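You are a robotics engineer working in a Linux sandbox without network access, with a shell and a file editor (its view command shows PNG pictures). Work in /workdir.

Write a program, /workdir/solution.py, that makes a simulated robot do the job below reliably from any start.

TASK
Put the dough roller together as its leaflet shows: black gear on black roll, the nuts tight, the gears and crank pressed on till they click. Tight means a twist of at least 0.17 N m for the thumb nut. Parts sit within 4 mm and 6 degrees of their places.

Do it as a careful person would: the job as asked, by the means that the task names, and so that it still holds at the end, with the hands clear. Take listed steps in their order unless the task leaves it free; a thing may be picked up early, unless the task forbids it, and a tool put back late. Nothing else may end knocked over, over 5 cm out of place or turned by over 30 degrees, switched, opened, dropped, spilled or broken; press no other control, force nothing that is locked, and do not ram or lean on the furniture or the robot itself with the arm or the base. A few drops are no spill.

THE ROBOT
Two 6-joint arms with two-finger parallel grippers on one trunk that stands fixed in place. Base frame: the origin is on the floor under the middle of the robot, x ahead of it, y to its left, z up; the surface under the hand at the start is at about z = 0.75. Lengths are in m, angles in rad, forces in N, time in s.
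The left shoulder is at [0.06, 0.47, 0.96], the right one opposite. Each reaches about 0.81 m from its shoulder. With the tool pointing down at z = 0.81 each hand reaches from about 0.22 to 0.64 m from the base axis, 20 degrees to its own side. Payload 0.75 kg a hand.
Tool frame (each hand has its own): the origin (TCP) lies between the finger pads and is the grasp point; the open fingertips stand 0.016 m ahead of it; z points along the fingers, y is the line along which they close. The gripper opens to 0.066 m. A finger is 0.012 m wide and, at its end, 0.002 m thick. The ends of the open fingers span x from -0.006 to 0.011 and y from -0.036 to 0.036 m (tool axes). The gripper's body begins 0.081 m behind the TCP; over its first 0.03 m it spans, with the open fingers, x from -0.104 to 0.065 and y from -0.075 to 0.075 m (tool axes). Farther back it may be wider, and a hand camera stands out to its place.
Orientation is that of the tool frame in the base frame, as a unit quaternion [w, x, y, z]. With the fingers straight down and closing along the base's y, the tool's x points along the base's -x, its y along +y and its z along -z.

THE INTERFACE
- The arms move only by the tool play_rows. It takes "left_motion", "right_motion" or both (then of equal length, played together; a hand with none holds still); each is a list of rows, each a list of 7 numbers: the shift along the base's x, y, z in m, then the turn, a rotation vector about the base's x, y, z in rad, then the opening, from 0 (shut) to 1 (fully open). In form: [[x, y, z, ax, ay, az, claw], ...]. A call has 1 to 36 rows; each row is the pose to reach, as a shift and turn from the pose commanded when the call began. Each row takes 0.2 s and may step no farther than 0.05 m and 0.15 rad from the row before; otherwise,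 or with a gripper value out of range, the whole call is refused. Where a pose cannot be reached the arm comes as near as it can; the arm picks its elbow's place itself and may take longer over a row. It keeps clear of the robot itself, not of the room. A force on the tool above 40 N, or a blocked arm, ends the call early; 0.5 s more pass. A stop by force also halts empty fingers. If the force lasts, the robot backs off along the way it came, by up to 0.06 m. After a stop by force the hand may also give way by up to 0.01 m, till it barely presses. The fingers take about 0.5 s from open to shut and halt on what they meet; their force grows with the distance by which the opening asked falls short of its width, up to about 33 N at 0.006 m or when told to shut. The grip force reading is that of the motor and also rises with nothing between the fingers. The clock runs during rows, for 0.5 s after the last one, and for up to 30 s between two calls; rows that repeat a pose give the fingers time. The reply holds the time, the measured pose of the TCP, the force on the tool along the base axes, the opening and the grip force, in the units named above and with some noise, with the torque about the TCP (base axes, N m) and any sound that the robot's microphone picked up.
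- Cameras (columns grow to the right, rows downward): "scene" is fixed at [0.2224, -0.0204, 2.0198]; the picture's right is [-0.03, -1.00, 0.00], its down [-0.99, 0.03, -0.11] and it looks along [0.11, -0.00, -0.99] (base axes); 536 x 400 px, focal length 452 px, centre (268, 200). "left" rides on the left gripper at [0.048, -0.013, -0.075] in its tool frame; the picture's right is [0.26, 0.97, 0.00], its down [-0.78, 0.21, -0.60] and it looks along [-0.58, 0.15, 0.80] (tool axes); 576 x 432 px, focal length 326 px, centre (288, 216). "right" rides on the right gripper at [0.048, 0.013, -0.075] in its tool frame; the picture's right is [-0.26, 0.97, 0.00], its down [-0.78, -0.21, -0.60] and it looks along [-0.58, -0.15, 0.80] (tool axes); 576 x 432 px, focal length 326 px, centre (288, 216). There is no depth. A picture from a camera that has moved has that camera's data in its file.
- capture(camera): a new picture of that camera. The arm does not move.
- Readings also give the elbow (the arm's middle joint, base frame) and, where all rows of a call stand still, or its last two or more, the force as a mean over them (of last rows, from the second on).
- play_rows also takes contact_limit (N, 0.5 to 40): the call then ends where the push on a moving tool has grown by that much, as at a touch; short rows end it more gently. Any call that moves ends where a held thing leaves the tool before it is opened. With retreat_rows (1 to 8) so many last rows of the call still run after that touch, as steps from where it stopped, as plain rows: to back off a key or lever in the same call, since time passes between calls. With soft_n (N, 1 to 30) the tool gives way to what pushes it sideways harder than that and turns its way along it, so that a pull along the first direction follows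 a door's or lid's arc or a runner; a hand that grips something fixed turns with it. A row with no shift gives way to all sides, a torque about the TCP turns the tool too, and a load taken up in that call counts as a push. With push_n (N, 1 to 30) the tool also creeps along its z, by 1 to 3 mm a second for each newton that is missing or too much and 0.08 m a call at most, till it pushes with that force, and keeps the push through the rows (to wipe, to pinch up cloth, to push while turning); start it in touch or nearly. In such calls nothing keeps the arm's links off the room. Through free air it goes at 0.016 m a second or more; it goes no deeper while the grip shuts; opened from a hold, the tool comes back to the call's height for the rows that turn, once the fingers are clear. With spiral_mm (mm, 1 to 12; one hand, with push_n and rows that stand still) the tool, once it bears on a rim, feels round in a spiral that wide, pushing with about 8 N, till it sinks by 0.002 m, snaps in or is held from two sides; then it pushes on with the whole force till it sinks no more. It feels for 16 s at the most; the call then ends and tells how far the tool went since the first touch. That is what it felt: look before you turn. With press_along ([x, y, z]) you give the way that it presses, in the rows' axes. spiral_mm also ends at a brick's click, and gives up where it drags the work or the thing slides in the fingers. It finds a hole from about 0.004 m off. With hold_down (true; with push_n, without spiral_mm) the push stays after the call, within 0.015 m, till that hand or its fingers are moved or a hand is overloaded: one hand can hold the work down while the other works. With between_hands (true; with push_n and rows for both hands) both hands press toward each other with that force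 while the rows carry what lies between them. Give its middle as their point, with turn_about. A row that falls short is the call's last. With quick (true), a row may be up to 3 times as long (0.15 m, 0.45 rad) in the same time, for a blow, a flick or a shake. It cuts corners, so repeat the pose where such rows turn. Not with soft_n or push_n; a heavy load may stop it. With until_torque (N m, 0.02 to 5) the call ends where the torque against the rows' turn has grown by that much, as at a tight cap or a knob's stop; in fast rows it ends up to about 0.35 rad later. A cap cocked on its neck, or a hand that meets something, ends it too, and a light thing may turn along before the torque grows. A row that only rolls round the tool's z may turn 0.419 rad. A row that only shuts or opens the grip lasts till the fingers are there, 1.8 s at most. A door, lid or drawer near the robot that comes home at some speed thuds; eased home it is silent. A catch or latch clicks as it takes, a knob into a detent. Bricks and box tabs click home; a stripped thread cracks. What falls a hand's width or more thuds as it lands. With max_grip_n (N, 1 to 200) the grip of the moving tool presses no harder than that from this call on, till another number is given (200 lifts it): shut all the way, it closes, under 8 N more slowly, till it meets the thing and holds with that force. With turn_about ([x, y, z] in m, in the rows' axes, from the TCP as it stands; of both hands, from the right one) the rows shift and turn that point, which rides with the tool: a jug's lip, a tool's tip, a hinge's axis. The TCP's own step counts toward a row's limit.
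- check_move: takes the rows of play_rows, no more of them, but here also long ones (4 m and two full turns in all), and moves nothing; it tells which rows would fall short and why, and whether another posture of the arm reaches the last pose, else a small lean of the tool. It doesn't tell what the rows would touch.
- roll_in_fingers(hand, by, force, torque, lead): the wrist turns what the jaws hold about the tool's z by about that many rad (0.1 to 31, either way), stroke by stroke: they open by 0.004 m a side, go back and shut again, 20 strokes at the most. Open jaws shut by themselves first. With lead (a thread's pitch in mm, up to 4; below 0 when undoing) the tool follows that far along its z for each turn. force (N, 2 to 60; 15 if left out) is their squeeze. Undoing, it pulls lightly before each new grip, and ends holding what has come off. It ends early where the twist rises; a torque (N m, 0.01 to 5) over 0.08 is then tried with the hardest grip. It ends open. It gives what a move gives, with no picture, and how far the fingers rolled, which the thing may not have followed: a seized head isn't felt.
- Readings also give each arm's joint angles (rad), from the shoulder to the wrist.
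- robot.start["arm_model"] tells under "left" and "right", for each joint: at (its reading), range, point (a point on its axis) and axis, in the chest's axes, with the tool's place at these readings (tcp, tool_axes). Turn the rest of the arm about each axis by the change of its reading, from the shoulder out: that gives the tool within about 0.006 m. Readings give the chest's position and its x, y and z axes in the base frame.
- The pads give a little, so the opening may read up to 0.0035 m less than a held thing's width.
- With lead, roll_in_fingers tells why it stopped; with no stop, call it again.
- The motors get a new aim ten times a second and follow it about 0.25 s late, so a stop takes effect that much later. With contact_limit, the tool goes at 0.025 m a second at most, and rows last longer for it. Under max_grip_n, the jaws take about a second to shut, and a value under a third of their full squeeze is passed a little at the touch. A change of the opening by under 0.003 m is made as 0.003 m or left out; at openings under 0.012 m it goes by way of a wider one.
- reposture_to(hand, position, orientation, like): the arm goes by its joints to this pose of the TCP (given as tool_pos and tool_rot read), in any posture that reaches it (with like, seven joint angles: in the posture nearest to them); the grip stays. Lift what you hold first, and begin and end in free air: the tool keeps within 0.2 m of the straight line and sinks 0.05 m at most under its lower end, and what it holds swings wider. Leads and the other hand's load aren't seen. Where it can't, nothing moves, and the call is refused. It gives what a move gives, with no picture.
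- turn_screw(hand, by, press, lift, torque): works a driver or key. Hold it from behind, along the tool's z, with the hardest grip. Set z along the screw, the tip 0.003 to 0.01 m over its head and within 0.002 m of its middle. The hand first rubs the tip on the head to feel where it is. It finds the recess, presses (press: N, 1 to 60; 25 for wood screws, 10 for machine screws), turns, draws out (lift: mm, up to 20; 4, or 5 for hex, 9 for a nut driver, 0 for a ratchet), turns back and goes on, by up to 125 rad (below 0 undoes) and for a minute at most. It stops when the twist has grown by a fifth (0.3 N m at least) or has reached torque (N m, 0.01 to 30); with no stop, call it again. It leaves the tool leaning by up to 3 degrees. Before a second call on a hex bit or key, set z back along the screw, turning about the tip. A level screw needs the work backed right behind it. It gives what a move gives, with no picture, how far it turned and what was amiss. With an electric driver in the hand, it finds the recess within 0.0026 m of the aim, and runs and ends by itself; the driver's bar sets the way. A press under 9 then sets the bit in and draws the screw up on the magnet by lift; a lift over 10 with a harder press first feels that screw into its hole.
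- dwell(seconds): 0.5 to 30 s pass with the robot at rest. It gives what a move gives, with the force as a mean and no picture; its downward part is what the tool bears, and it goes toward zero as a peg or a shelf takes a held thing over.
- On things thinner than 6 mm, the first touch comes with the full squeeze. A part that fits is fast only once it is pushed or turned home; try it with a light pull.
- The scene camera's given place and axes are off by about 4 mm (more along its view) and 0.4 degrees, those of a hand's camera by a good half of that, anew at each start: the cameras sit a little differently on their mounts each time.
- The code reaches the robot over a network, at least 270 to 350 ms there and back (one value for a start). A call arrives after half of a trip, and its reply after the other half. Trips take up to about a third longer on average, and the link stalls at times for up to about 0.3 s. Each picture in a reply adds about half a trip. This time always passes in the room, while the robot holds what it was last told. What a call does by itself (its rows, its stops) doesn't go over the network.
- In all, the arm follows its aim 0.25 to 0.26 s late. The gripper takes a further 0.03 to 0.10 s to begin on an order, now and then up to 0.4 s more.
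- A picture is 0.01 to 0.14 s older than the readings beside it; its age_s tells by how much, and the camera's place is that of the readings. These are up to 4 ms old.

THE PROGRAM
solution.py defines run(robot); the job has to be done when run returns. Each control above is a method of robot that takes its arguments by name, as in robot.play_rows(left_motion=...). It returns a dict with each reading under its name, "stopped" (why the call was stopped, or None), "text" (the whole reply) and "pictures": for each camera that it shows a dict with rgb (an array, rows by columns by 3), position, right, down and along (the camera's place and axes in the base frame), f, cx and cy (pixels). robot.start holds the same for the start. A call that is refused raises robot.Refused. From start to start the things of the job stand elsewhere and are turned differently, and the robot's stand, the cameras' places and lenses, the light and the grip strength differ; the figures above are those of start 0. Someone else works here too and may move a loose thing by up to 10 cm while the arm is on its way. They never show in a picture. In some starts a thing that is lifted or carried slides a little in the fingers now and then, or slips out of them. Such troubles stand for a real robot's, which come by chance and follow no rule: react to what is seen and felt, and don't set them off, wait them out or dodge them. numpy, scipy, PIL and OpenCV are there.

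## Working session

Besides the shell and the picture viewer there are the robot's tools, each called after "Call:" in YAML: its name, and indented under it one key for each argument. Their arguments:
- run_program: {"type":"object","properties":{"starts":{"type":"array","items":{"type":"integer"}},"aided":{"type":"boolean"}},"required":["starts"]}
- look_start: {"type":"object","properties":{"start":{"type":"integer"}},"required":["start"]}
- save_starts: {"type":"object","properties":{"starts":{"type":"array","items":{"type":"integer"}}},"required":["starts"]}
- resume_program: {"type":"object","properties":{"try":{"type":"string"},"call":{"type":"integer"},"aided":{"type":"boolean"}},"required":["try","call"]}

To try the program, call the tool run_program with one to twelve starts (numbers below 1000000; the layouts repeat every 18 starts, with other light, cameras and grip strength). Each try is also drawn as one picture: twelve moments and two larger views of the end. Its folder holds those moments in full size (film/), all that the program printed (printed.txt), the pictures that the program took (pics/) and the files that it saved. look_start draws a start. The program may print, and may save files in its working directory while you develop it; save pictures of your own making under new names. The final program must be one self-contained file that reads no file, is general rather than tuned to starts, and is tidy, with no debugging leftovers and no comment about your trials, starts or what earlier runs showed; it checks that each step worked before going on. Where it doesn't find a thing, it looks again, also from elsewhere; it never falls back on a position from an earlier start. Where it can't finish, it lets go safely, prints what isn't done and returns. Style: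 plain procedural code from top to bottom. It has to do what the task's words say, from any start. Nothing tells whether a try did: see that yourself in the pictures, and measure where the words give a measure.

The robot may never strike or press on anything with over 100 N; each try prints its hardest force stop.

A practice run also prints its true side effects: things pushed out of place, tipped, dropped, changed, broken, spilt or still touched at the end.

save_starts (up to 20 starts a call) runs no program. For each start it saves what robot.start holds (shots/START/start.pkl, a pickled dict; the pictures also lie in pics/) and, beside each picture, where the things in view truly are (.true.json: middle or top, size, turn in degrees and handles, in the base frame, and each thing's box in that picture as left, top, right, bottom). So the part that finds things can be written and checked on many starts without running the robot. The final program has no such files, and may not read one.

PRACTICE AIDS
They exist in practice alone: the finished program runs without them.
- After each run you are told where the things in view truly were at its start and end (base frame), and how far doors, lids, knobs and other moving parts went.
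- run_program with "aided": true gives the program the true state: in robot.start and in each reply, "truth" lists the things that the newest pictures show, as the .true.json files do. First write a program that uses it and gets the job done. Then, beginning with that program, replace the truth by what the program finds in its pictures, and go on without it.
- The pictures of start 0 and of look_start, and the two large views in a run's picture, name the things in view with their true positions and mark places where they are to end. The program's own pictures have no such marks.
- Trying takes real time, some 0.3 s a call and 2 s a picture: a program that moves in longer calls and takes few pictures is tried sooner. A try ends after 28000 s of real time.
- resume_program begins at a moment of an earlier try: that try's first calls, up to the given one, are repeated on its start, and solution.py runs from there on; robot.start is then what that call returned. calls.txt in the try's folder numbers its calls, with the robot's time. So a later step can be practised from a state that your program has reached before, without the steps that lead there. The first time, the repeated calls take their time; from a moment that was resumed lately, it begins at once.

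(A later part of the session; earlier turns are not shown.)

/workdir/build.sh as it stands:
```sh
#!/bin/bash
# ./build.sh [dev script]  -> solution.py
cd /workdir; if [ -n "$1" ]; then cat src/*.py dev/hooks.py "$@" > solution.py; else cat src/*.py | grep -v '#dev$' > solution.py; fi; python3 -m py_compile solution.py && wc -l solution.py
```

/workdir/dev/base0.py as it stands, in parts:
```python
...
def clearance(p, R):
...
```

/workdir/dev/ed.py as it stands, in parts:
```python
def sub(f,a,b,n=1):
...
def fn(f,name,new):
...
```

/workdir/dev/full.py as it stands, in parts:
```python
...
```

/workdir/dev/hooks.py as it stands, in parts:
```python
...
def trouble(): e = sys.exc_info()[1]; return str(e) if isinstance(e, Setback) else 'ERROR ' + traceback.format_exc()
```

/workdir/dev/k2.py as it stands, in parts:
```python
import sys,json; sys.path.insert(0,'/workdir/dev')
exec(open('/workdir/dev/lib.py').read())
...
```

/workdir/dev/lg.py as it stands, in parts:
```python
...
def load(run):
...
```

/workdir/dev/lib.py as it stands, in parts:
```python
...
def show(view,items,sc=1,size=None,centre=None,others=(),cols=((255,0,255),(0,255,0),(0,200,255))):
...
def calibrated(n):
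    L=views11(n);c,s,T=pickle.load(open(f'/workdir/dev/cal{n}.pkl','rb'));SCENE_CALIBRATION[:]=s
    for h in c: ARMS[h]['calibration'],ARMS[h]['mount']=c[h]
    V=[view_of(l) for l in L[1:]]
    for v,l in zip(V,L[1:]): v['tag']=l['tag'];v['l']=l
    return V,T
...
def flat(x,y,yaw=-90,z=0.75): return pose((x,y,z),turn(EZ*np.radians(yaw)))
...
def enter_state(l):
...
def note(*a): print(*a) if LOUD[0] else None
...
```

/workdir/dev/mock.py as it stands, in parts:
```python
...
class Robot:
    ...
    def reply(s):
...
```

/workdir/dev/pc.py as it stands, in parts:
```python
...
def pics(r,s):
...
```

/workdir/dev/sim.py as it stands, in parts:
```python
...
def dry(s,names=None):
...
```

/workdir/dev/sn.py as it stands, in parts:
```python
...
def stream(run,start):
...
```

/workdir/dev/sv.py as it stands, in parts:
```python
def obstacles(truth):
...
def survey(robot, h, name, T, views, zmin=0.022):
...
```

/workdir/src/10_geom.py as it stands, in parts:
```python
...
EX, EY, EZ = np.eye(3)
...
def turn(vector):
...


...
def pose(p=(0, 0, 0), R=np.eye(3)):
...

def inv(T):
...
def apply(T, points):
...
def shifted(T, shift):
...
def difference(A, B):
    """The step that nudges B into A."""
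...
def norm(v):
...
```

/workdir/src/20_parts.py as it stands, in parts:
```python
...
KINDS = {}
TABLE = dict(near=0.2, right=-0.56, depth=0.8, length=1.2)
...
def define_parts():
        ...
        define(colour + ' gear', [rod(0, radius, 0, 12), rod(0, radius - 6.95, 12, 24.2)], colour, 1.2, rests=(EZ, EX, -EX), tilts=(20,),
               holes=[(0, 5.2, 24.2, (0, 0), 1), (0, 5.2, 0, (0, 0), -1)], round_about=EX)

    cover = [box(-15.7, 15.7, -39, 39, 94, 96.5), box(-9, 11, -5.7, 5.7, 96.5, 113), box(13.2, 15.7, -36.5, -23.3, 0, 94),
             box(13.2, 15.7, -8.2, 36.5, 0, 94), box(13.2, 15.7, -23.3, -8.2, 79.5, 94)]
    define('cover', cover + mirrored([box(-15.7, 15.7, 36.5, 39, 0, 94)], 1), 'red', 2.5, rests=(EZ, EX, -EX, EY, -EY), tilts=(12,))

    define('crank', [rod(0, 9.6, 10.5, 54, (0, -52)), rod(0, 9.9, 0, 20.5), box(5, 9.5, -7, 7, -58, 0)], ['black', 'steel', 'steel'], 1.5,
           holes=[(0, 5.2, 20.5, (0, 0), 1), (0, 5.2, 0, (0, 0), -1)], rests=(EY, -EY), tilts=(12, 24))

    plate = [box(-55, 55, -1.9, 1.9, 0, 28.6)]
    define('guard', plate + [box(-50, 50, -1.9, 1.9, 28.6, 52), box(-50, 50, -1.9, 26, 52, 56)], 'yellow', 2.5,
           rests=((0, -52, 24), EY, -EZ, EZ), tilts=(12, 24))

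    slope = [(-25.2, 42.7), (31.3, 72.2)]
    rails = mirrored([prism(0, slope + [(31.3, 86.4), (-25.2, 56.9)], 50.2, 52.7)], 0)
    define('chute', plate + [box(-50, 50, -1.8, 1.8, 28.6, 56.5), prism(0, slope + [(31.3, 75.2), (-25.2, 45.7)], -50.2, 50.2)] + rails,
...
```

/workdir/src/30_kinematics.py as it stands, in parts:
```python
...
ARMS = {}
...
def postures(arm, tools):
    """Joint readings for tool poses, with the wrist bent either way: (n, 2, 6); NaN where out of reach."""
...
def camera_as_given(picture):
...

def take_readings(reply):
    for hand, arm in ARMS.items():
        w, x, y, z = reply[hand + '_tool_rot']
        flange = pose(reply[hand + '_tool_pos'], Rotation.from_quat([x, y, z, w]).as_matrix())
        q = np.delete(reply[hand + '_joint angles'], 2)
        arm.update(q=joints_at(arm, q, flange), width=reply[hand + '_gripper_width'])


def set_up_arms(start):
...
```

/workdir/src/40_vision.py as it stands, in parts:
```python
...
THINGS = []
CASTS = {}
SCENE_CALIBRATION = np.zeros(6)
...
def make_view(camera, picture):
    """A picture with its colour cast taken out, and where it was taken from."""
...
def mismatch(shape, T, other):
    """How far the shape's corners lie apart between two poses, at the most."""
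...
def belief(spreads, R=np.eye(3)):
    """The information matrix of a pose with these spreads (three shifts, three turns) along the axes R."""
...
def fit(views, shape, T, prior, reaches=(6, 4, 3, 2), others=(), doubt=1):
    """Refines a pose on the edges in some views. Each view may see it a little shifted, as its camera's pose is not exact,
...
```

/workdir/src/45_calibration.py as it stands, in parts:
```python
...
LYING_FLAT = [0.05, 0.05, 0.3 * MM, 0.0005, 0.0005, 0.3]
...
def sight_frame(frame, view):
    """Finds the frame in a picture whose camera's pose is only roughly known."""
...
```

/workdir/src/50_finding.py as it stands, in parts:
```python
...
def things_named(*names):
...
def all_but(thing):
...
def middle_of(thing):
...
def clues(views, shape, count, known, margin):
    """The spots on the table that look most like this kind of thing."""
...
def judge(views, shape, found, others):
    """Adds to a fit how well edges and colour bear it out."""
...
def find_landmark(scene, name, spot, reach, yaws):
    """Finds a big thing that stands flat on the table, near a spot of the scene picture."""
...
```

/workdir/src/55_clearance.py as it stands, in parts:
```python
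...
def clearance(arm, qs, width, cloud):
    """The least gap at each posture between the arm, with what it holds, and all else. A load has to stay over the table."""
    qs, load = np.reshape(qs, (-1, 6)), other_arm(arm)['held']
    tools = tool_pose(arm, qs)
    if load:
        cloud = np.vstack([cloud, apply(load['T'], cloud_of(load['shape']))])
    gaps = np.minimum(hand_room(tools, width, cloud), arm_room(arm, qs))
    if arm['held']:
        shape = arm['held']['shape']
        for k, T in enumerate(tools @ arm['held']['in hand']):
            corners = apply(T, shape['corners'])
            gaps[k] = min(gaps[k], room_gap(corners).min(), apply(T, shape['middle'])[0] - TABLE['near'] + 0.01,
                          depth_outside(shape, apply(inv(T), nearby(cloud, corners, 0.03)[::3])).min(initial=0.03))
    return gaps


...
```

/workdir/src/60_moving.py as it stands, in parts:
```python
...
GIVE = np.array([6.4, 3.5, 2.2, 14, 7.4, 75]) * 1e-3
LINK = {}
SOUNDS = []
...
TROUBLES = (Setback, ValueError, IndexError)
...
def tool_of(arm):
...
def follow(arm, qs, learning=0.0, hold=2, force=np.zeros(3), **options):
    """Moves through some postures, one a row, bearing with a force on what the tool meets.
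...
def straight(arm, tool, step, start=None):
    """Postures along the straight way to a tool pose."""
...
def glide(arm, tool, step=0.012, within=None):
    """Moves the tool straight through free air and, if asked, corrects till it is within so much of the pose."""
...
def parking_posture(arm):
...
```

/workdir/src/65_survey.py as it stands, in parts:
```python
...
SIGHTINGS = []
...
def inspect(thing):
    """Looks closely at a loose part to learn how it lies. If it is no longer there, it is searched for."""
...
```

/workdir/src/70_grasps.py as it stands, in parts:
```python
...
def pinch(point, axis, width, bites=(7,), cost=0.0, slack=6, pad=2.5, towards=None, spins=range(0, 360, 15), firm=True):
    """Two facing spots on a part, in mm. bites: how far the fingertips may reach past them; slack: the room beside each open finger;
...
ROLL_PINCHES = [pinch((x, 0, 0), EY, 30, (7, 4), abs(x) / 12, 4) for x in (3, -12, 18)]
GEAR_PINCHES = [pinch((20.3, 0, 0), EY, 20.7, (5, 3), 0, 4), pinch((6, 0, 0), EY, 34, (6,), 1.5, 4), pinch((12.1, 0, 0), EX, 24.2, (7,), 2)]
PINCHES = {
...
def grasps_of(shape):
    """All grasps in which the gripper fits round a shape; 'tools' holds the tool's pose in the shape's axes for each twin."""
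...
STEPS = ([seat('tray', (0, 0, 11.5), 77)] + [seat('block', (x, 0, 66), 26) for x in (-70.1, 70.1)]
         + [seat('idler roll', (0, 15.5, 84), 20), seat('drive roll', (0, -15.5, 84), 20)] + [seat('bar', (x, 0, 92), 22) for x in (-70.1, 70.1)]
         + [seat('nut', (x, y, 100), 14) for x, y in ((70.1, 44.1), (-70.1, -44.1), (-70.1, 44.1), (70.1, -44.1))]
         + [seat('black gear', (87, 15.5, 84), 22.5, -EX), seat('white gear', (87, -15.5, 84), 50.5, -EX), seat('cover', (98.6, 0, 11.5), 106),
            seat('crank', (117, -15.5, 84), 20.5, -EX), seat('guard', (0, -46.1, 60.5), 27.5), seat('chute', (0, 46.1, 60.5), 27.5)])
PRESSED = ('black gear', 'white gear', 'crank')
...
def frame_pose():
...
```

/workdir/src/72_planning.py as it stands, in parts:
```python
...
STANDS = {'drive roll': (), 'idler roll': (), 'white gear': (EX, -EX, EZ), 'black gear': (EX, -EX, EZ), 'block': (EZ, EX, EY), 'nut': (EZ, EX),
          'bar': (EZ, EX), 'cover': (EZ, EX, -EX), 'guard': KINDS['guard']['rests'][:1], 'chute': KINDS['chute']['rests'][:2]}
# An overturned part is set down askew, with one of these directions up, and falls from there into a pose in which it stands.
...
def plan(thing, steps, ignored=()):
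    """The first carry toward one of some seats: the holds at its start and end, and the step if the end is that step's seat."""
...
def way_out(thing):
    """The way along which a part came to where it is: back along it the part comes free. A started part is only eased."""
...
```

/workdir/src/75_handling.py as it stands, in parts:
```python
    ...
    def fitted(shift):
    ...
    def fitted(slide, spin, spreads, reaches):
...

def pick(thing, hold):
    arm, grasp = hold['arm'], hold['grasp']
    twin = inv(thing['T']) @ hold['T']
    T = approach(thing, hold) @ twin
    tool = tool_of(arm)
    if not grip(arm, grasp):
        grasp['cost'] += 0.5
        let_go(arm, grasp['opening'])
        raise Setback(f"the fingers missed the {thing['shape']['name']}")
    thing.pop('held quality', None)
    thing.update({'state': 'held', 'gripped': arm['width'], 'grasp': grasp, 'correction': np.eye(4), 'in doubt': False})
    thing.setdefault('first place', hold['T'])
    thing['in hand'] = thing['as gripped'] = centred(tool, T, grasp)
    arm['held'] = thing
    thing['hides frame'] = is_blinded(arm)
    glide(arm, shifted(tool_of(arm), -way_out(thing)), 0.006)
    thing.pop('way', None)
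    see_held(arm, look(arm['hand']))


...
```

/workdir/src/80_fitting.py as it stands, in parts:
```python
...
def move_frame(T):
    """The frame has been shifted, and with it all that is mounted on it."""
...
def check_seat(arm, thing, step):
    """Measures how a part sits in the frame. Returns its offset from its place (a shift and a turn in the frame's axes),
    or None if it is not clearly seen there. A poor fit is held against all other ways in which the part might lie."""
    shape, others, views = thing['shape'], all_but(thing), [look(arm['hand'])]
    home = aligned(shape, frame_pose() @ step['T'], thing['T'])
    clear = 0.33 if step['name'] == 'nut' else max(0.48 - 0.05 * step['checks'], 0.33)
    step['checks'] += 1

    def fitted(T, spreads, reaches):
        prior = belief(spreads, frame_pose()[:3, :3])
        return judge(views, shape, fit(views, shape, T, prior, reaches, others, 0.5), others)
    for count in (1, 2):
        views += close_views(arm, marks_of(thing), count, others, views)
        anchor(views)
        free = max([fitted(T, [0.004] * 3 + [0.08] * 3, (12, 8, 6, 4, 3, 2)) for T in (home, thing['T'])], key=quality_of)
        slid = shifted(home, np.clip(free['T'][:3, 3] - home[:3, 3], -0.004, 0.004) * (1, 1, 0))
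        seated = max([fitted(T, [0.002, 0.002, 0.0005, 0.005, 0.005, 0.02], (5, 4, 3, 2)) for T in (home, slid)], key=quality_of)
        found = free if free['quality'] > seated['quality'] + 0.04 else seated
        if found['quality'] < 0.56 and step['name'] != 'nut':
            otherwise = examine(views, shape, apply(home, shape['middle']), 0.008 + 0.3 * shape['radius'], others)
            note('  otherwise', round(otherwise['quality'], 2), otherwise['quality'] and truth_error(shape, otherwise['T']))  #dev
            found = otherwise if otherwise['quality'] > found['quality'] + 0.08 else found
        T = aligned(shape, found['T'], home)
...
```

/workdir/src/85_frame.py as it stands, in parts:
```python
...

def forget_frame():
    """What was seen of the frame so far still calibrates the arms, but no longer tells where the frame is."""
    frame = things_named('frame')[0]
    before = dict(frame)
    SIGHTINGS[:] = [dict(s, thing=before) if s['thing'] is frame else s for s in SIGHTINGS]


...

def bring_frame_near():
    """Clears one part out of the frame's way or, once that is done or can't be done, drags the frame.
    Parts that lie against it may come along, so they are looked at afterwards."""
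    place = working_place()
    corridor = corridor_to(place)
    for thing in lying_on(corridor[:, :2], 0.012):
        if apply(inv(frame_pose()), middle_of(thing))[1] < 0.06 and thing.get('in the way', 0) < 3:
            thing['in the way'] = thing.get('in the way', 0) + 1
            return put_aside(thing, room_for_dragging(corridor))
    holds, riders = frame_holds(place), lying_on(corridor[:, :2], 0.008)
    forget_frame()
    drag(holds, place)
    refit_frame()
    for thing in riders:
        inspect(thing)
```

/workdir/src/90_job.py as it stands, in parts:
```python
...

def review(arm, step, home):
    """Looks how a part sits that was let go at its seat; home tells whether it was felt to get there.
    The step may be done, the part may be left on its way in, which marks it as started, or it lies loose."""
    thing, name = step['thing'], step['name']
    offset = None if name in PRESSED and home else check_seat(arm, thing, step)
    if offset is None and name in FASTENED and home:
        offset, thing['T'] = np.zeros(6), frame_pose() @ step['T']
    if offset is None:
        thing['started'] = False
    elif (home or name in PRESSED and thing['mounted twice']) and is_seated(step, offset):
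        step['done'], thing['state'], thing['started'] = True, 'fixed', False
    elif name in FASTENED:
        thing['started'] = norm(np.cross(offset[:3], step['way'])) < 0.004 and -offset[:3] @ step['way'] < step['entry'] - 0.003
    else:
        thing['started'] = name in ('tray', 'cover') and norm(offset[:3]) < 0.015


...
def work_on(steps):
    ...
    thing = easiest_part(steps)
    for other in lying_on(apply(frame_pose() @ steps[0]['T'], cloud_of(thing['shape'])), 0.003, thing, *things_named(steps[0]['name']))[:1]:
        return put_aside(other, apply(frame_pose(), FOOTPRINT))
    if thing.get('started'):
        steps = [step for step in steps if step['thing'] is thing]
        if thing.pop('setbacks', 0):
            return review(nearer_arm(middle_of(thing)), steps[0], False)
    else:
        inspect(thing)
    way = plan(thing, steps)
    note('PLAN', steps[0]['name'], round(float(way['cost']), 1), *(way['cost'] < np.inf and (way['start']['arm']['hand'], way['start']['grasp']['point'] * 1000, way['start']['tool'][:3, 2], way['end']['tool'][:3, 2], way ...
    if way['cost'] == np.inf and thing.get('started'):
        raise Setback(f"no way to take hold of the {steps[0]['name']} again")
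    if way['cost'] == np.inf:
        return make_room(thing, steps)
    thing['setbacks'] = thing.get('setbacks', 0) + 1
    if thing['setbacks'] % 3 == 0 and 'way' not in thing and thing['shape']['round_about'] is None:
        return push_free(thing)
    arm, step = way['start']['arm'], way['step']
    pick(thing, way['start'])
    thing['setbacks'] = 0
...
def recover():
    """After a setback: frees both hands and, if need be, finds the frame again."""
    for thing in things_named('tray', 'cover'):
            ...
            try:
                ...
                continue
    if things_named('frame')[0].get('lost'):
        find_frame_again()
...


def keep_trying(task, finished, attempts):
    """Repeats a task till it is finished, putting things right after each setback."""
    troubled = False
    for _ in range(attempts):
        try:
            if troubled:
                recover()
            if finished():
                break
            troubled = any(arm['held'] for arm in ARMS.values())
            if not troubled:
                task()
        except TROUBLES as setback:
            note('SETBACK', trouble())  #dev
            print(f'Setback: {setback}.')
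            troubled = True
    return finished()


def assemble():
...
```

```bash
cd /workdir && python3 - <<'E'
import sys; sys.path.insert(0,'/workdir/dev')
from ed import *
sub('70',"""GEAR_PINCHES = [pinch((20.3, 0, 0), EY, 20.7, (5, 3), 0, 4), pinch((6, 0, 0), EY, 34, (6,), 1.5, 4), pinch((12.1, 0, 0), EX, 24.2, (7,), 2)]""",
"""GEAR_PINCHES = ([pinch((min(21 + spin / 30, 23), 0, 0), EY, 20.7, (4.8, 3), 0, 4, 2.5, -EX, (spin,)) for spin in range(0, 90, 15)]
                + [pinch((6, 0, 0), EY, 34, (6,), 1.5, 4), pinch((12.1, 0, 0), EX, 24.2, (7,), 2)])""")
sub('20',"rests=(EY, -EY), tilts=(12, 24))","rests=(EY, -EY, EX), tilts=(12, 24))")
sub('72',"'bar': (EZ, EX), 'cover': (EZ, EX, -EX), 'guard'","'bar': (EZ, EX), 'cover': (EZ, EX, -EX), 'crank': (EY, -EY), 'guard'")
sub('55',"apply(T, shape['middle'])[0] - TABLE['near'] + 0.01,","0.012 + 0.22 * (apply(T, shape['middle'])[0] - TABLE['near']),")
sub('55',"A load has to stay over the table.","A load has to stay well over the table.")
sub('75',"""def pick(thing, hold):""",'''def lift_out(arm):
    """Takes the held part out of its place. One that lies at the table's edge is first drawn over the table, as low as there is room."""
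    thing, tool, rise = arm['held'], tool_of(arm), -way_out(arm['held'])
    inward = TABLE['near'] + 0.055 - apply(tool @ thing['in hand'], thing['shape']['middle'])[0]
    for share, side in [(share, side) for share in (0.3, 0.6) for side in (0, -0.7, 0.7)] * int(inward > 0.015 and 'way' not in thing):
        over_table = shifted(tool, inward * (EX + side * EY))
        try:
            up = straight(arm, shifted(tool, share * rise), 0.005)
            across = straight(arm, shifted(over_table, (share + 0.1) * rise), 0.01, up[-1])
            onward = np.vstack([across, straight(arm, shifted(over_table, rise), 0.006, across[-1])])
        except Setback:
            continue
        if clearance(arm, onward, arm['width'], obstacles()).min() > 0.003 and np.abs(onward[:, 4]).min() > 0.2:
            note('  drawn in', share, side, round(inward, 3))  #dev
            return follow(arm, np.vstack([up, onward]), 0.3)
    glide(arm, shifted(tool, rise), 0.006)


def pick(thing, hold):''')
sub('75',"""    glide(arm, shifted(tool_of(arm), -way_out(thing)), 0.006)
""","""    lift_out(arm)
""")
sub('80',"""        free = max([fitted(T, [0.004] * 3 + [0.08] * 3, (12, 8, 6, 4, 3, 2)) for T in (home, thing['T'])], key=quality_of)""",
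"""        free = max([fitted(T, [0.004] * 3 + [0.08] * 3, (12, 8, 6, 4, 3, 2)) for T in [home, thing['T']] + short], key=quality_of)""")
sub('80',"""    step['checks'] += 1
""","""    short = [shifted(home, frame_pose()[:3, 0] * out) for out in np.arange(0.005, step['entry'], 0.005) if step['name'] in PRESSED]
    step['checks'] += 1
""")
sub('90',"""        thing['started'] = norm(np.cross(offset[:3], step['way'])) < 0.004 and -offset[:3] @ step['way'] < step['entry'] - 0.003
""","""        thing['started'] = is_threaded(thing, step)
""")
sub('90',"""def review(arm, step, home):""",'''def is_threaded(thing, step):
    """Whether a nut, a gear or the crank is on this seat's stud or shaft."""
    offset = (inv(frame_pose()) @ thing['T'] - step['T'])[:3, 3]
    return norm(np.cross(offset, step['way'])) < 0.004 and -0.004 < -offset @ step['way'] < step['entry'] - 0.003


def review(arm, step, home):''')
sub('90',"""    else:
        inspect(thing)
    way = plan(thing, steps)""","""    else:
        inspect(thing)
        if steps[0]['name'] in PRESSED and is_threaded(thing, steps[0]):
            thing.update(started=True, way=-frame_pose()[:3, 0] * (steps[0]['entry'] + 0.015))
    way = plan(thing, steps)""")
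E
grep -n "def fit(" -A50 src/40_vision.py | head -90; grep -n "def judge" -A22 src/50_finding.py; python3 - <<'E'
import sys; sys.path.insert(0,'/workdir/dev')
from pc import *
print([(c,t,p) for c,t,p in pics(41,2001) if 'scene' in p])
E
```

```text
289:def fit(views, shape, T, prior, reaches=(6, 4, 3, 2), others=(), doubt=1):
290-    """Refines a pose on the edges in some views. Each view may see it a little shifted, as its camera's pose is not exact,
291-    and with its outline a little grown or shrunk, as blur does that."""
292-    expected, n = T, len(views)
293-    seen, growths = [T] * n, np.zeros(n)
294-    links = [np.linalg.inv(camera_doubt(view, T[:3, 3], scale)) for view, scale in zip(views, np.ones(n) * doubt)]
295-    firmness = [(view['blur'] * max(0.35 * MM * view['f'] / norm(apply(T, shape['middle']) - view['T'][:3, 3]), 0.4)) ** -2 for view in views]
296-    for step, reach in enumerate(reaches):
297-        if step % 2 == 0:
298-            samples = [edges_in_view(view, shape, S, others) for view, S in zip(views, seen)]
299-        matches = [edge_matches(view, shape, S, index, outline, growth, reach) if len(index) > 4 else None
300-                   for view, S, (index, outline), growth in zip(views, seen, samples, growths)]
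301-        base, pull = np.zeros((n + 1, 7, n + 1, 7)), np.zeros((n + 1, 7))
302-        base[n, :6, n, :6], base[n, 6, n, 6], pull[n, :6] = prior + sum(links), 1, prior @ difference(expected, T)
303-        for k, link in enumerate(links):
304-            base[k, :6, k, :6], base[k, :6, n, :6], base[n, :6, k, :6], base[k, 6, k, 6] = link, -link, -link, firmness[k]
305-            pull[k] = np.r_[link @ difference(T, seen[k]), -firmness[k] * growths[k]]
306-            pull[n, :6] -= pull[k, :6]
307-        x = np.zeros((n + 1, 7))
308-        for width in np.maximum(reach * np.array([0.6, 0.45, 0.3, 0.25]), 0.7):
309-            H, g, informations = base.copy(), pull.copy(), np.zeros((n, 6, 6))
310-            for k, match in enumerate(matches):
311-                if match:
312-                    offsets, weights, J = match
313-                    shares = weights * np.exp(-0.5 * ((offsets - (J @ x[k])[:, None]) / width) ** 2)
314-                    shares *= 0.4 / (shares.sum(1, keepdims=True) + 0.3)
315-                    own = J.T * shares.sum(1) @ J
316-                    H[k, :, k] += own
317-                    g[k] += J.T @ np.sum(shares * offsets, 1)
318-                    informations[k] = own[:6, :6] - np.outer(own[6, :6], own[6, :6]) / (own[6, 6] + firmness[k])
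319-            x = np.linalg.solve(H.reshape(7 * n + 7, -1), g.ravel()).reshape(-1, 7)
320-        T, seen, growths = nudged(T, x[n, :6]), [nudged(S, move[:6]) for S, move in zip(seen, x)], growths + x[:n, 6]
321-    hits = [np.max(m[1] * np.exp(-0.5 * (m[0] - (m[2] @ move)[:, None]) ** 2), 1) if m else np.zeros(0) for m, move in zip(matches, x)]
322-    return dict(T=T, seen=seen, informations=informations, growths=growths, counts=np.array([len(h) for h in hits]),
323-                edges=np.array([h.mean() if len(h) else 0 for h in hits]))
324-
325-
326-def colour_fit(view, shape, T, others):
327-    """How much of the shape's colour lies inside its outline, and how much beside it."""
328-    eye = apply(inv(T), view['T'][:3, 3])
329-    index, outline = visible_edges(shape, eye)
330-    shares = []
331-    for points in colour_probes(shape, eye, index[outline], 3.5 * norm(eye) / view['f']):
332-        points = apply(T, points)
333-        points = points[unblocked(view, points, others)]
334-        shares.append(colour_share(view, pixels(view['image'], project(view, points)[0]), shape['tint']).mean() if len(points) > 3 else 0.5)
335-    return shares
151:def judge(views, shape, found, others):
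152-    """Adds to a fit how well edges and colour bear it out."""
153-    shares = found['counts'] / max(found['counts'].sum(), 1)
154-    inside, beside = shares @ [colour_fit(view, shape, seen, others) for view, seen in zip(views, found['seen'])]
155-    colour = 0.4 + 0.6 * inside - 0.1 * beside if shape['tint'] == 'steel' else inside - 0.5 * beside
156-    found['quality'] = (shares @ found['edges']) * (0.5 + 0.5 * colour) * min(1, found['counts'].sum() / 30)
157-    return found
158-
159-
160-def quality_of(found):
161-    return found['quality']
162-
163-
164-def rack_places(name):
165-    """Where on the boards this kind of thing is kept."""
166-    places = {'drive roll': [('rack board', (-26.3, -125.6, 29), 0)], 'idler roll': [('rack board', (-26.3, -63.6, 29), 0)],
167-              'white gear': [('gear board', (69, -5, 25), 0)], 'black gear': [('gear board', (129, -5, 25), 0)]}
168-    slots = [('rack board', (0, y, 8), yaw) for y in (35.2, 120.2) for yaw in (0, np.pi)] * (name in ('guard', 'chute'))
169-    return [things_named(board)[0]['T'] @ pose(np.array(place) * MM, turn(yaw * EZ)) for board, place, yaw in places.get(name, slots)]
170-
171-
172-def without_leaflet(view):
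173-    """A copy of a view with the leaflet blanked out, as its drawings look much like parts."""
[(5, 6.4, '/workdir/runs/041_start2001/pics/006_scene.png'), (2284, 5664.3, '/workdir/runs/041_start2001/pics/2367_scene.png')]
```

```bash
cd /workdir && python3 - <<'E'
import sys; sys.path.insert(0,'/workdir/dev')
from ed import *
sub('20',"rests=(EY, -EY, EX), tilts=(12, 24))","rests=(EY, -EY, (48, 0, 5)), tilts=(12, 24))")
sub('90',"""            thing.update(started=True, way=""","""            steps[0]['thing'] = thing
            thing.update(started=True, way=""")
sub('60',"""    take_readings(reply)
    SOUNDS""","""    take_readings(reply)
    LINK['knocked'] |= any(word in (reply['stopped'] or '') for word in ('force on the tool', 'blocked'))
    SOUNDS""")
sub('60',"LINK = {}","LINK = dict(robot=None, knocked=False)")
sub('85',"""def bring_frame_near():""",'''def check_places():
    """After a knock: looks from above whether the frame and the boards are still where they were."""
    for arm in ARMS.values():
        park(arm)
    scene = look('scene')
    for thing in things_named('frame', 'rack board', 'gear board'):
        shape = thing['shape']
        steady = judge([scene], shape, fit([scene], shape, thing['T'], belief(LYING_FLAT), (3, 2), doubt=3), ())
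        moved = find_landmark(scene, shape['name'], middle_of(thing), 0.1, 26)
        THINGS.pop()
        note('  place', shape['name'], round(steady['quality'], 2), round(moved['quality'], 2), difference(moved['T'], thing['T']) * [1000, 1000, 1000, 57, 57, 57])  #dev
        if moved['quality'] > steady['quality'] - 0.02 and mismatch(shape, moved['T'], thing['T']) > 0.012:
            thing.update(dict(lost=True) if shape['name'] == 'frame' else dict(T=moved['T']))


def bring_frame_near():''')
sub('90',"""    if things_named('frame')[0].get('lost'):""","""    if LINK['knocked'] and not any(arm['held'] for arm in ARMS.values()):
        LINK['knocked'] = False
        check_places()
    if things_named('frame')[0].get('lost'):""")
fn('90','keep_trying','''def keep_trying(task, finished, attempts):
    """Repeats a task till it is finished, putting things right after each setback. Gives up if the same one keeps coming."""
    troubled, setbacks = False, []
    for _ in range(attempts):
        try:
            if troubled or LINK['knocked']:
                recover()
            if finished() or setbacks and setbacks[-8:] == setbacks[-1:] * 8:
                break
            troubled = any(arm['held'] for arm in ARMS.values())
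            if not troubled:
                task()
                setbacks = []
        except TROUBLES as setback:
            note('SETBACK', trouble())  #dev
            print(f'Setback: {setback}.')
            troubled, setbacks = True, setbacks + [str(setback)]
    return finished()
''')
E
cat > dev/t21.py <<'E'
exec(open('dev/lib.py').read())
import json
L=stream(36,1025);l=[x for x in L if x.get('tag')=='ready'][0];enter_state(l)
for a in ARMS.values(): a['q']=parking_posture(a)
def pic(p):
    j=json.load(open(p[:-3]+'json'));return dict(j,rgb=cv2.imread(p)[...,::-1])
CASTS.clear();THINGS.clear();SCENE_CALIBRATION[:]=0
d='runs/041_start2001/pics/'
scene=make_view('scene',pic(d+'006_scene.png'));TABLE.update(right=-0.75)
frame = find_landmark(scene, 'frame', clues([scene], KINDS['frame'], 1, (), 0.07)[0], 0.06, 36)
for name, offset, reach in (('rack board', (0, 0.29, 0), 0.11), ('gear board', (0, -0.35, 0), 0.11), ('leaflet', (0.29, -0.04, 0), 0.12)): find_landmark(scene, name, frame['T'][:3, 3] + offset, reach, 26)
print([(t['T'][:3,3].round(3),round(t['quality'],2)) for t in THINGS])
def look(c): return make_view('scene',pic(d+'2367_scene.png'))
def park(a): pass
for x,y,a in ((0.359,-0.052,-105),(0.369,-0.052,-103),(0.38,-0.03,-98),(0.405,0.01,-90)):
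    frame['T']=flat(x,y,a);frame['lost']=False;t0=time.time();check_places();print(frame['lost'],time.time()-t0)
v=look('scene');cv2.imwrite('/tmp/a.png',show(v,[(t['shape'],t['T']) for t in THINGS],2)[...,::-1])
E
python3 dev/t21.py
```

```text
[(array([0.53, 0.04, 0.75]), np.float64(0.64)), (array([0.5 , 0.32, 0.75]), np.float64(0.66)), (array([ 0.52, -0.3 ,  0.75]), np.float64(0.7)), (array([0.83, 0.02, 0.75]), np.float64(0.82))]
  place frame 0.5 0.53 [ 9.29 -0.83 -0.    0.    0.   -0.06]
  place rack board 0.79 0.79 [-0.16  0.03 -0.    0.   -0.    0.05]
  place gear board 0.3 0.74 [ -1.02 -49.37  -0.    -0.     0.     5.37]
False 0.2765798568725586
  place frame 0.49 0.51 [-1.42 -0.22 -0.    0.    0.   -2.  ]
  place rack board 0.79 0.79 [-0.16  0.03 -0.    0.   -0.    0.05]
  place gear board 0.74 0.74 [ 0.03  0.15  0.   -0.   -0.    0.04]
False 0.23739409446716309
  place frame 0.26 0.53 [-11.69 -22.22  -0.    -0.     0.    -6.95]
  place rack board 0.79 0.79 [-0.16  0.03 -0.    0.   -0.    0.05]
  place gear board 0.74 0.74 [ 0.03  0.15  0.   -0.   -0.    0.04]
True 0.25968074798583984
  place frame 0.14 0.53 [-36.74 -62.19  -0.     0.     0.   -14.97]
  place rack board 0.79 0.79 [-0.16  0.03 -0.    0.   -0.    0.05]
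  place gear board 0.74 0.74 [ 0.03  0.15  0.   -0.   -0.    0.04]
True 0.2925257682800293
```

View /tmp/a.png

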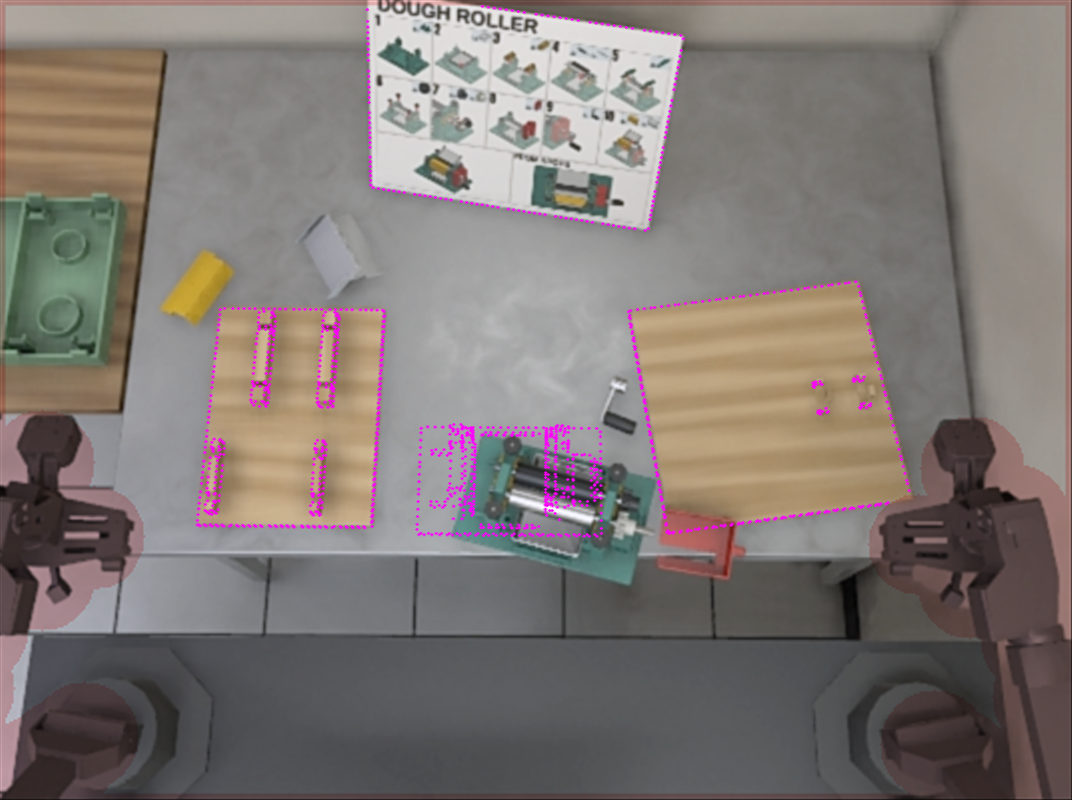

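```bash
cd /workdir && python3 - <<'E'
import sys; sys.path.insert(0,'/workdir/dev')
from ed import *
fn('85','forget_frame','''def forget(thing):
    """What was seen of the frame or a board so far still calibrates the arms, but no longer tells where that thing is."""
    before = dict(thing)
    SIGHTINGS[:] = [dict(s, thing=before) if s['thing'] is thing else s for s in SIGHTINGS]
''')
import re
s=open('src/85_frame.py').read().replace("forget_frame()","forget(things_named('frame')[0])");open('src/85_frame.py','w').write(s)
sub('85',"""> 0.012:
            thing.update(""","""> 0.01:
            forget(thing)
            thing.update(""")
E
grep -n "forget" src/*.py dev/hooks.py; grep -n "def camera_as_given" -A4 src/*.py; grep -n "def place_view" -A18 src/40_vision.py
cat > dev/t22.py <<'E'
exec(open('dev/lib.py').read())
import json
from pc import pics
L=stream(21,10);l=[x for x in L if x.get('tag')=='ready'][0];enter_state(l)
def pic(p):
    j=json.load(open(p[:-3]+'json'));return dict(j,rgb=cv2.imread(p)[...,::-1])
CASTS.clear();THINGS[:]=[dict(shape=KINDS['frame'],T=flat(0.405,0.012),state='fixed')]
for st in STEPS[:14]: st['thing']=dict(shape=KINDS[st['name']],T=frame_pose()@st['T'],state='fixed');THINGS.append(st['thing'])
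arm=ARMS['right'];ARMS['left']['q']=parking_posture(ARMS['left']);P={c:p for c,t,p in pics(41,2001)};V=[]
for c,w in ((1509,0.029),(1511,0.066),(1513,0.066),(1515,0.066)):
    p=pic(P[c]);qs=postures(arm,camera_as_given(p)@inv(arm['mount']))[0];arm['q']=qs[np.isfinite(qs).all(1)][0];arm['width']=w
    v=make_view('right',p);s=sight_frame(THINGS[0],v)
    if s: print(c,difference(v['T']@s[0]['in_camera'],frame_pose())*[1000,1000,1000,57,57,57]);v['T']=frame_pose()@inv(s[0]['in_camera'])
    V.append(v)
def truth_seat(s): return ''
def look(c): return V[0]
def close_views(a,p,count,o,views): return V[len(views):len(views)+count]
for pressed in ((),('crank',)):
    PRESSED=pressed;st=STEPS[14];st['checks']=0
    t=dict(shape=KINDS['crank'],T=shifted(frame_pose()@st['T']@pose(R=turn(EX*np.radians(60))),0.008*EY),state='loose')
    print(check_seat(arm,t,st),is_threaded(t,st))
E
python3 dev/t22.py
```

```text
src/85_frame.py:125:def forget(thing):
src/85_frame.py:134:    forget(things_named('frame')[0])
src/85_frame.py:153:            forget(thing)
src/85_frame.py:167:    forget(things_named('frame')[0])
src/30_kinematics.py:99:def camera_as_given(picture):
src/30_kinematics.py-100-    u, _, v = np.linalg.svd(np.array([picture['right'], picture['down'], picture['along']]).T)
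src/30_kinematics.py-101-    return pose(picture['position'], u @ v)
src/30_kinematics.py-102-
src/30_kinematics.py-103-
45:def place_view(view):
46-    """Works out the camera's true pose and which pixels the robot itself leaves free."""
47-    arm = view['arm']
48-    view['free'] = np.pad(np.full(view['size'] - 6, 255, np.uint8), 3)
49-    if arm:
50-        tool, finger = tool_pose(arm, view['joints'][arm['hand']]), KINDS['finger']
51-        view['T'] = tool @ arm['mount']
52-        for T in finger_poses(tool, view['width']):
53-            for solid in range(2):
54-                paint_over(view, view['free'], apply(T, finger['edge'][finger['source'][:, 0] == solid]), 3)
55-    else:
56-        view['T'] = nudged(view['given'], SCENE_CALIBRATION)
57-    for other in ARMS.values():
58-        if other is not arm:
59-            q = view['joints'][other['hand']]
60-            centres, radii = arm_balls(other, q + joint_error(other, q))
61-            for (u, v), depth, radius in zip(*project(view, centres), radii[:-3] if other['held'] else radii):
62-                if depth > radius + 0.02 and abs(u) + abs(v) < 5000:
63-                    cv2.circle(view['free'], (int(u), int(v)), int(1.1 * view['f'] * radius / depth), 0, -1)
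1509 [ 84.45  -4.76 -50.84 -11.19  -6.18 -18.11]
  frame 0.28 0.32 [344 299] [ 4.14 -7.22 -2.97 -0.3   0.7  -6.85]
  otherwise 0.27 
  seat 0.3 0.42 [209 236] [ 1.64  2.57  6.38  0.19  6.1  -1.92] truth 
  frame 0.38 0.4 [309 219 260 189] [-1.58 -0.13  0.15  0.03  0.21 -0.61]
  otherwise 0.21 
  seat 0.26 0.33 [209 198 108 195] [ 1.67  2.1   6.09  0.61  5.99 -2.01] truth 
None False
  frame 0.42 0.41 [302 221] [ 0.05 -0.21  0.44  0.    0.26 -0.05]
  otherwise 0.28 
  seat 0.3 0.39 [221 234] [ 1.56  1.91  3.24  0.96  6.15 -0.75] truth 
  frame 0.41 0.4 [296 220 263 196] [-0.63  0.08  0.36  0.09  0.21 -0.4 ]
  otherwise 0.23 
  seat 0.27 0.34 [224 235 107 182] [ 1.54  1.84  3.51  0.42  5.58 -1.24] truth 
None False
```

Call:
save_starts:
  starts: [2001]

```text
shots/2001: start.pkl, pics/000_scene.true.json, pics/000_right.true.json, pics/000_left.true.json
```

```bash
cd /workdir && cat > dev/t22.py <<'E'
exec(open('dev/lib.py').read())
import json
from pc import pics
set_up_arms(pickle.load(open('shots/2001/start.pkl','rb')));NOM={h:dict(a,calibration=a['calibration']*0,mount=a['mount'].copy()) for h,a in ARMS.items()}
def pic(p):
    j=json.load(open(p[:-3]+'json'));return dict(j,rgb=cv2.imread(p)[...,::-1])
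PP=pics(41,2001);P={c:p for c,t,p in PP}
def vw(c,w=0.066):
    p=pic(P[c]);h=P[c].split('_')[-1][:-4]
    for a in ARMS.values(): a['q']=parking_posture(a)
    if h!='scene':
        qs=postures(NOM[h],camera_as_given(p)@inv(NOM[h]['mount']))[0];qs=qs[np.isfinite(qs).all(1)];ARMS[h]['q']=qs[np.abs(qs[:,3]).argmin()];ARMS[h]['width']=w
    return make_view(h,p)
Q=[c for c,t,p in PP]
def look(c): return vw(Q.pop(0))
def reposture(*a): pass
def park(a): pass
def visit(arm,qs): return [look(0) for q in qs]
survey();print(frame_pose()[:3,3],TABLE)
move_frame(flat(0.408,0.008));arm=ARMS['right']
for st in STEPS[:14]: st['thing']=dict(shape=KINDS[st['name']],T=frame_pose()@st['T'],state='fixed');THINGS.append(st['thing'])
W=[vw(c) for c in (1523,1525,1527,1529)]
for _ in range(2): move_frame(fit(W,KINDS['frame'],frame_pose(),belief(LYING_FLAT),(26,18,12,8,5,3,2),all_but(THINGS[0]),2)['T'])
print(frame_pose()[:3,3])
def truth_seat(s): return ''
def look(c): return V[0]
def close_views(a,p,count,o,views): return V[len(views):len(views)+count]
for pressed in ((),('crank',)):
    V=[vw(c,w) for c,w in ((1509,0.029),(1511,0.066),(1513,0.066),(1515,0.066))]
    PRESSED=pressed;st=STEPS[14];st['checks']=0
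    t=dict(shape=KINDS['crank'],T=shifted(frame_pose()@st['T']@pose(R=turn(EX*np.radians(60))),0.008*EY),state='loose')
    print(check_seat(arm,t,st),is_threaded(t,st))
E
python3 dev/t22.py
```

```text
[0.53 0.04 0.75] {'near': np.float64(0.2990000000000001), 'right': np.float64(-0.6399999999999999), 'depth': 0.8, 'length': 1.2}
[0.41 0.01 0.75]
  frame 0.69 0.69 [477 237] [-0.95  0.34 -0.64  0.02 -0.02  0.14]
  otherwise 0.46 
  seat 0.28 0.44 [244 245] [ 0.07 -2.18 -0.89  5.16  0.14  3.24] truth 
  frame 0.71 0.71 [478 237 269 199] [-1.83 -0.1   0.16 -0.03  0.15  0.23]
  otherwise 0.38 
  seat 0.32 0.43 [247 232  94 202] [ 0.93 -2.87 -0.92  4.63  4.58  2.41] truth 
None False
  frame 0.69 0.69 [477 237] [-0.95  0.34 -0.64  0.02 -0.02  0.14]
  seat 0.31 0.64 [250 237] [ 7.02  0.96  1.46  2.37  9.23 -0.55] truth 
  frame 0.71 0.71 [478 237 269 199] [-1.83 -0.1   0.16 -0.03  0.15  0.23]
  seat 0.32 0.67 [249 236 107 192] [ 6.81  0.78  1.16  2.58  8.99 -0.49] truth 
[ 0.01  0.    0.    0.05  0.16 -0.01] True
```

```bash
cd /workdir && cat > dev/t23.py <<'E'
exec(open('dev/sim.py').read().split('\nif __name__')[0])
def ready(s,tag): return [x for x in stream(R[s],s) if x.get('tag')==tag][0]
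R={3:19,2:20,23:20,4:20,5:20,8:20,10:21,31:25,1025:36}
for s in map(int,sys.argv[1:]): dry(s,['black gear','white gear','crank'])
print([(round(np.degrees(np.arctan2(-g['tools'][0][0,2],g['tools'][0][0,0]))),g['cost']) for g in grasps_of(KINDS['white gear']) if g['cost']<1])
E
(timeout 500 python3 dev/t23.py 3 2 4 1025 & timeout 500 python3 dev/t23.py 5 8 10 31; wait) 2>&1 | cut -c1-400; ./build.sh dev/full.py; python3 dev/lint.py | grep -v "unused local"
```

```text
5 (5s)  block.l0:0>0v FRAME black.r5:23>33 white.r4:30>64 crank.r16:54>52
8 (3s)  block.r0:0>0v FRAME black.r5:15>33 white.r4:30>64 crank.r16:45>60
3 (9s)  guard.l10:18>13v block.r0:0>0v nut.r0:17>15v nut.r0:0>0v chute.l1:12>38v FRAME black.r4:30>52 white.r3:54>69 crank.r17:30>52
10 (3s)  tray.r0:16>16v FRAME black.r5:16>33 white.r4:30>64 crank.r16:30>52
2 (4s)  block.r0:0>0v nut.r0:0>0v FRAME black.r5:16>33 white.r4:30>64 crank.r16:45>60
31 (3s)  block.r0:0>0v tray.r0:4>5v FRAME black.r5:18>21 white.r4:30>64 crank.r19:43>52
[(90, 0.0), (90, 0.3), (75, 0.0), (75, 0.3), (105, 0.0), (105, 0.3), (60, 0.0), (60, 0.3), (120, 0.0), (120, 0.3), (45, 0.0), (45, 0.3), (135, 0.0), (135, 0.3), (30, 0.0), (30, 0.3), (150, 0.0), (150, 0.3), (15, 0.0), (15, 0.3), (165, 0.0), (165, 0.3)]
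4 (3s)  guard.r11:5>5v FRAME black.r5:18>33 white.r4:30>64 crank.r16:30>52
1025 (3s)  guard.l22:13>13v block.r0:0>0v FRAME black.r5:21>33 white.r4:30>64 crank.r16:30>52
[(90, 0.0), (90, 0.3), (75, 0.0), (75, 0.3), (105, 0.0), (105, 0.3), (60, 0.0), (60, 0.3), (120, 0.0), (120, 0.3), (45, 0.0), (45, 0.3), (135, 0.0), (135, 0.3), (30, 0.0), (30, 0.3), (150, 0.0), (150, 0.3), (15, 0.0), (15, 0.3), (165, 0.0), (165, 0.3)]
3140 solution.py
unused ['FORCE_SECOND', 'SNAPS', 'TRUTH', 'across_x', 'pic', 'run', 'truths']
```

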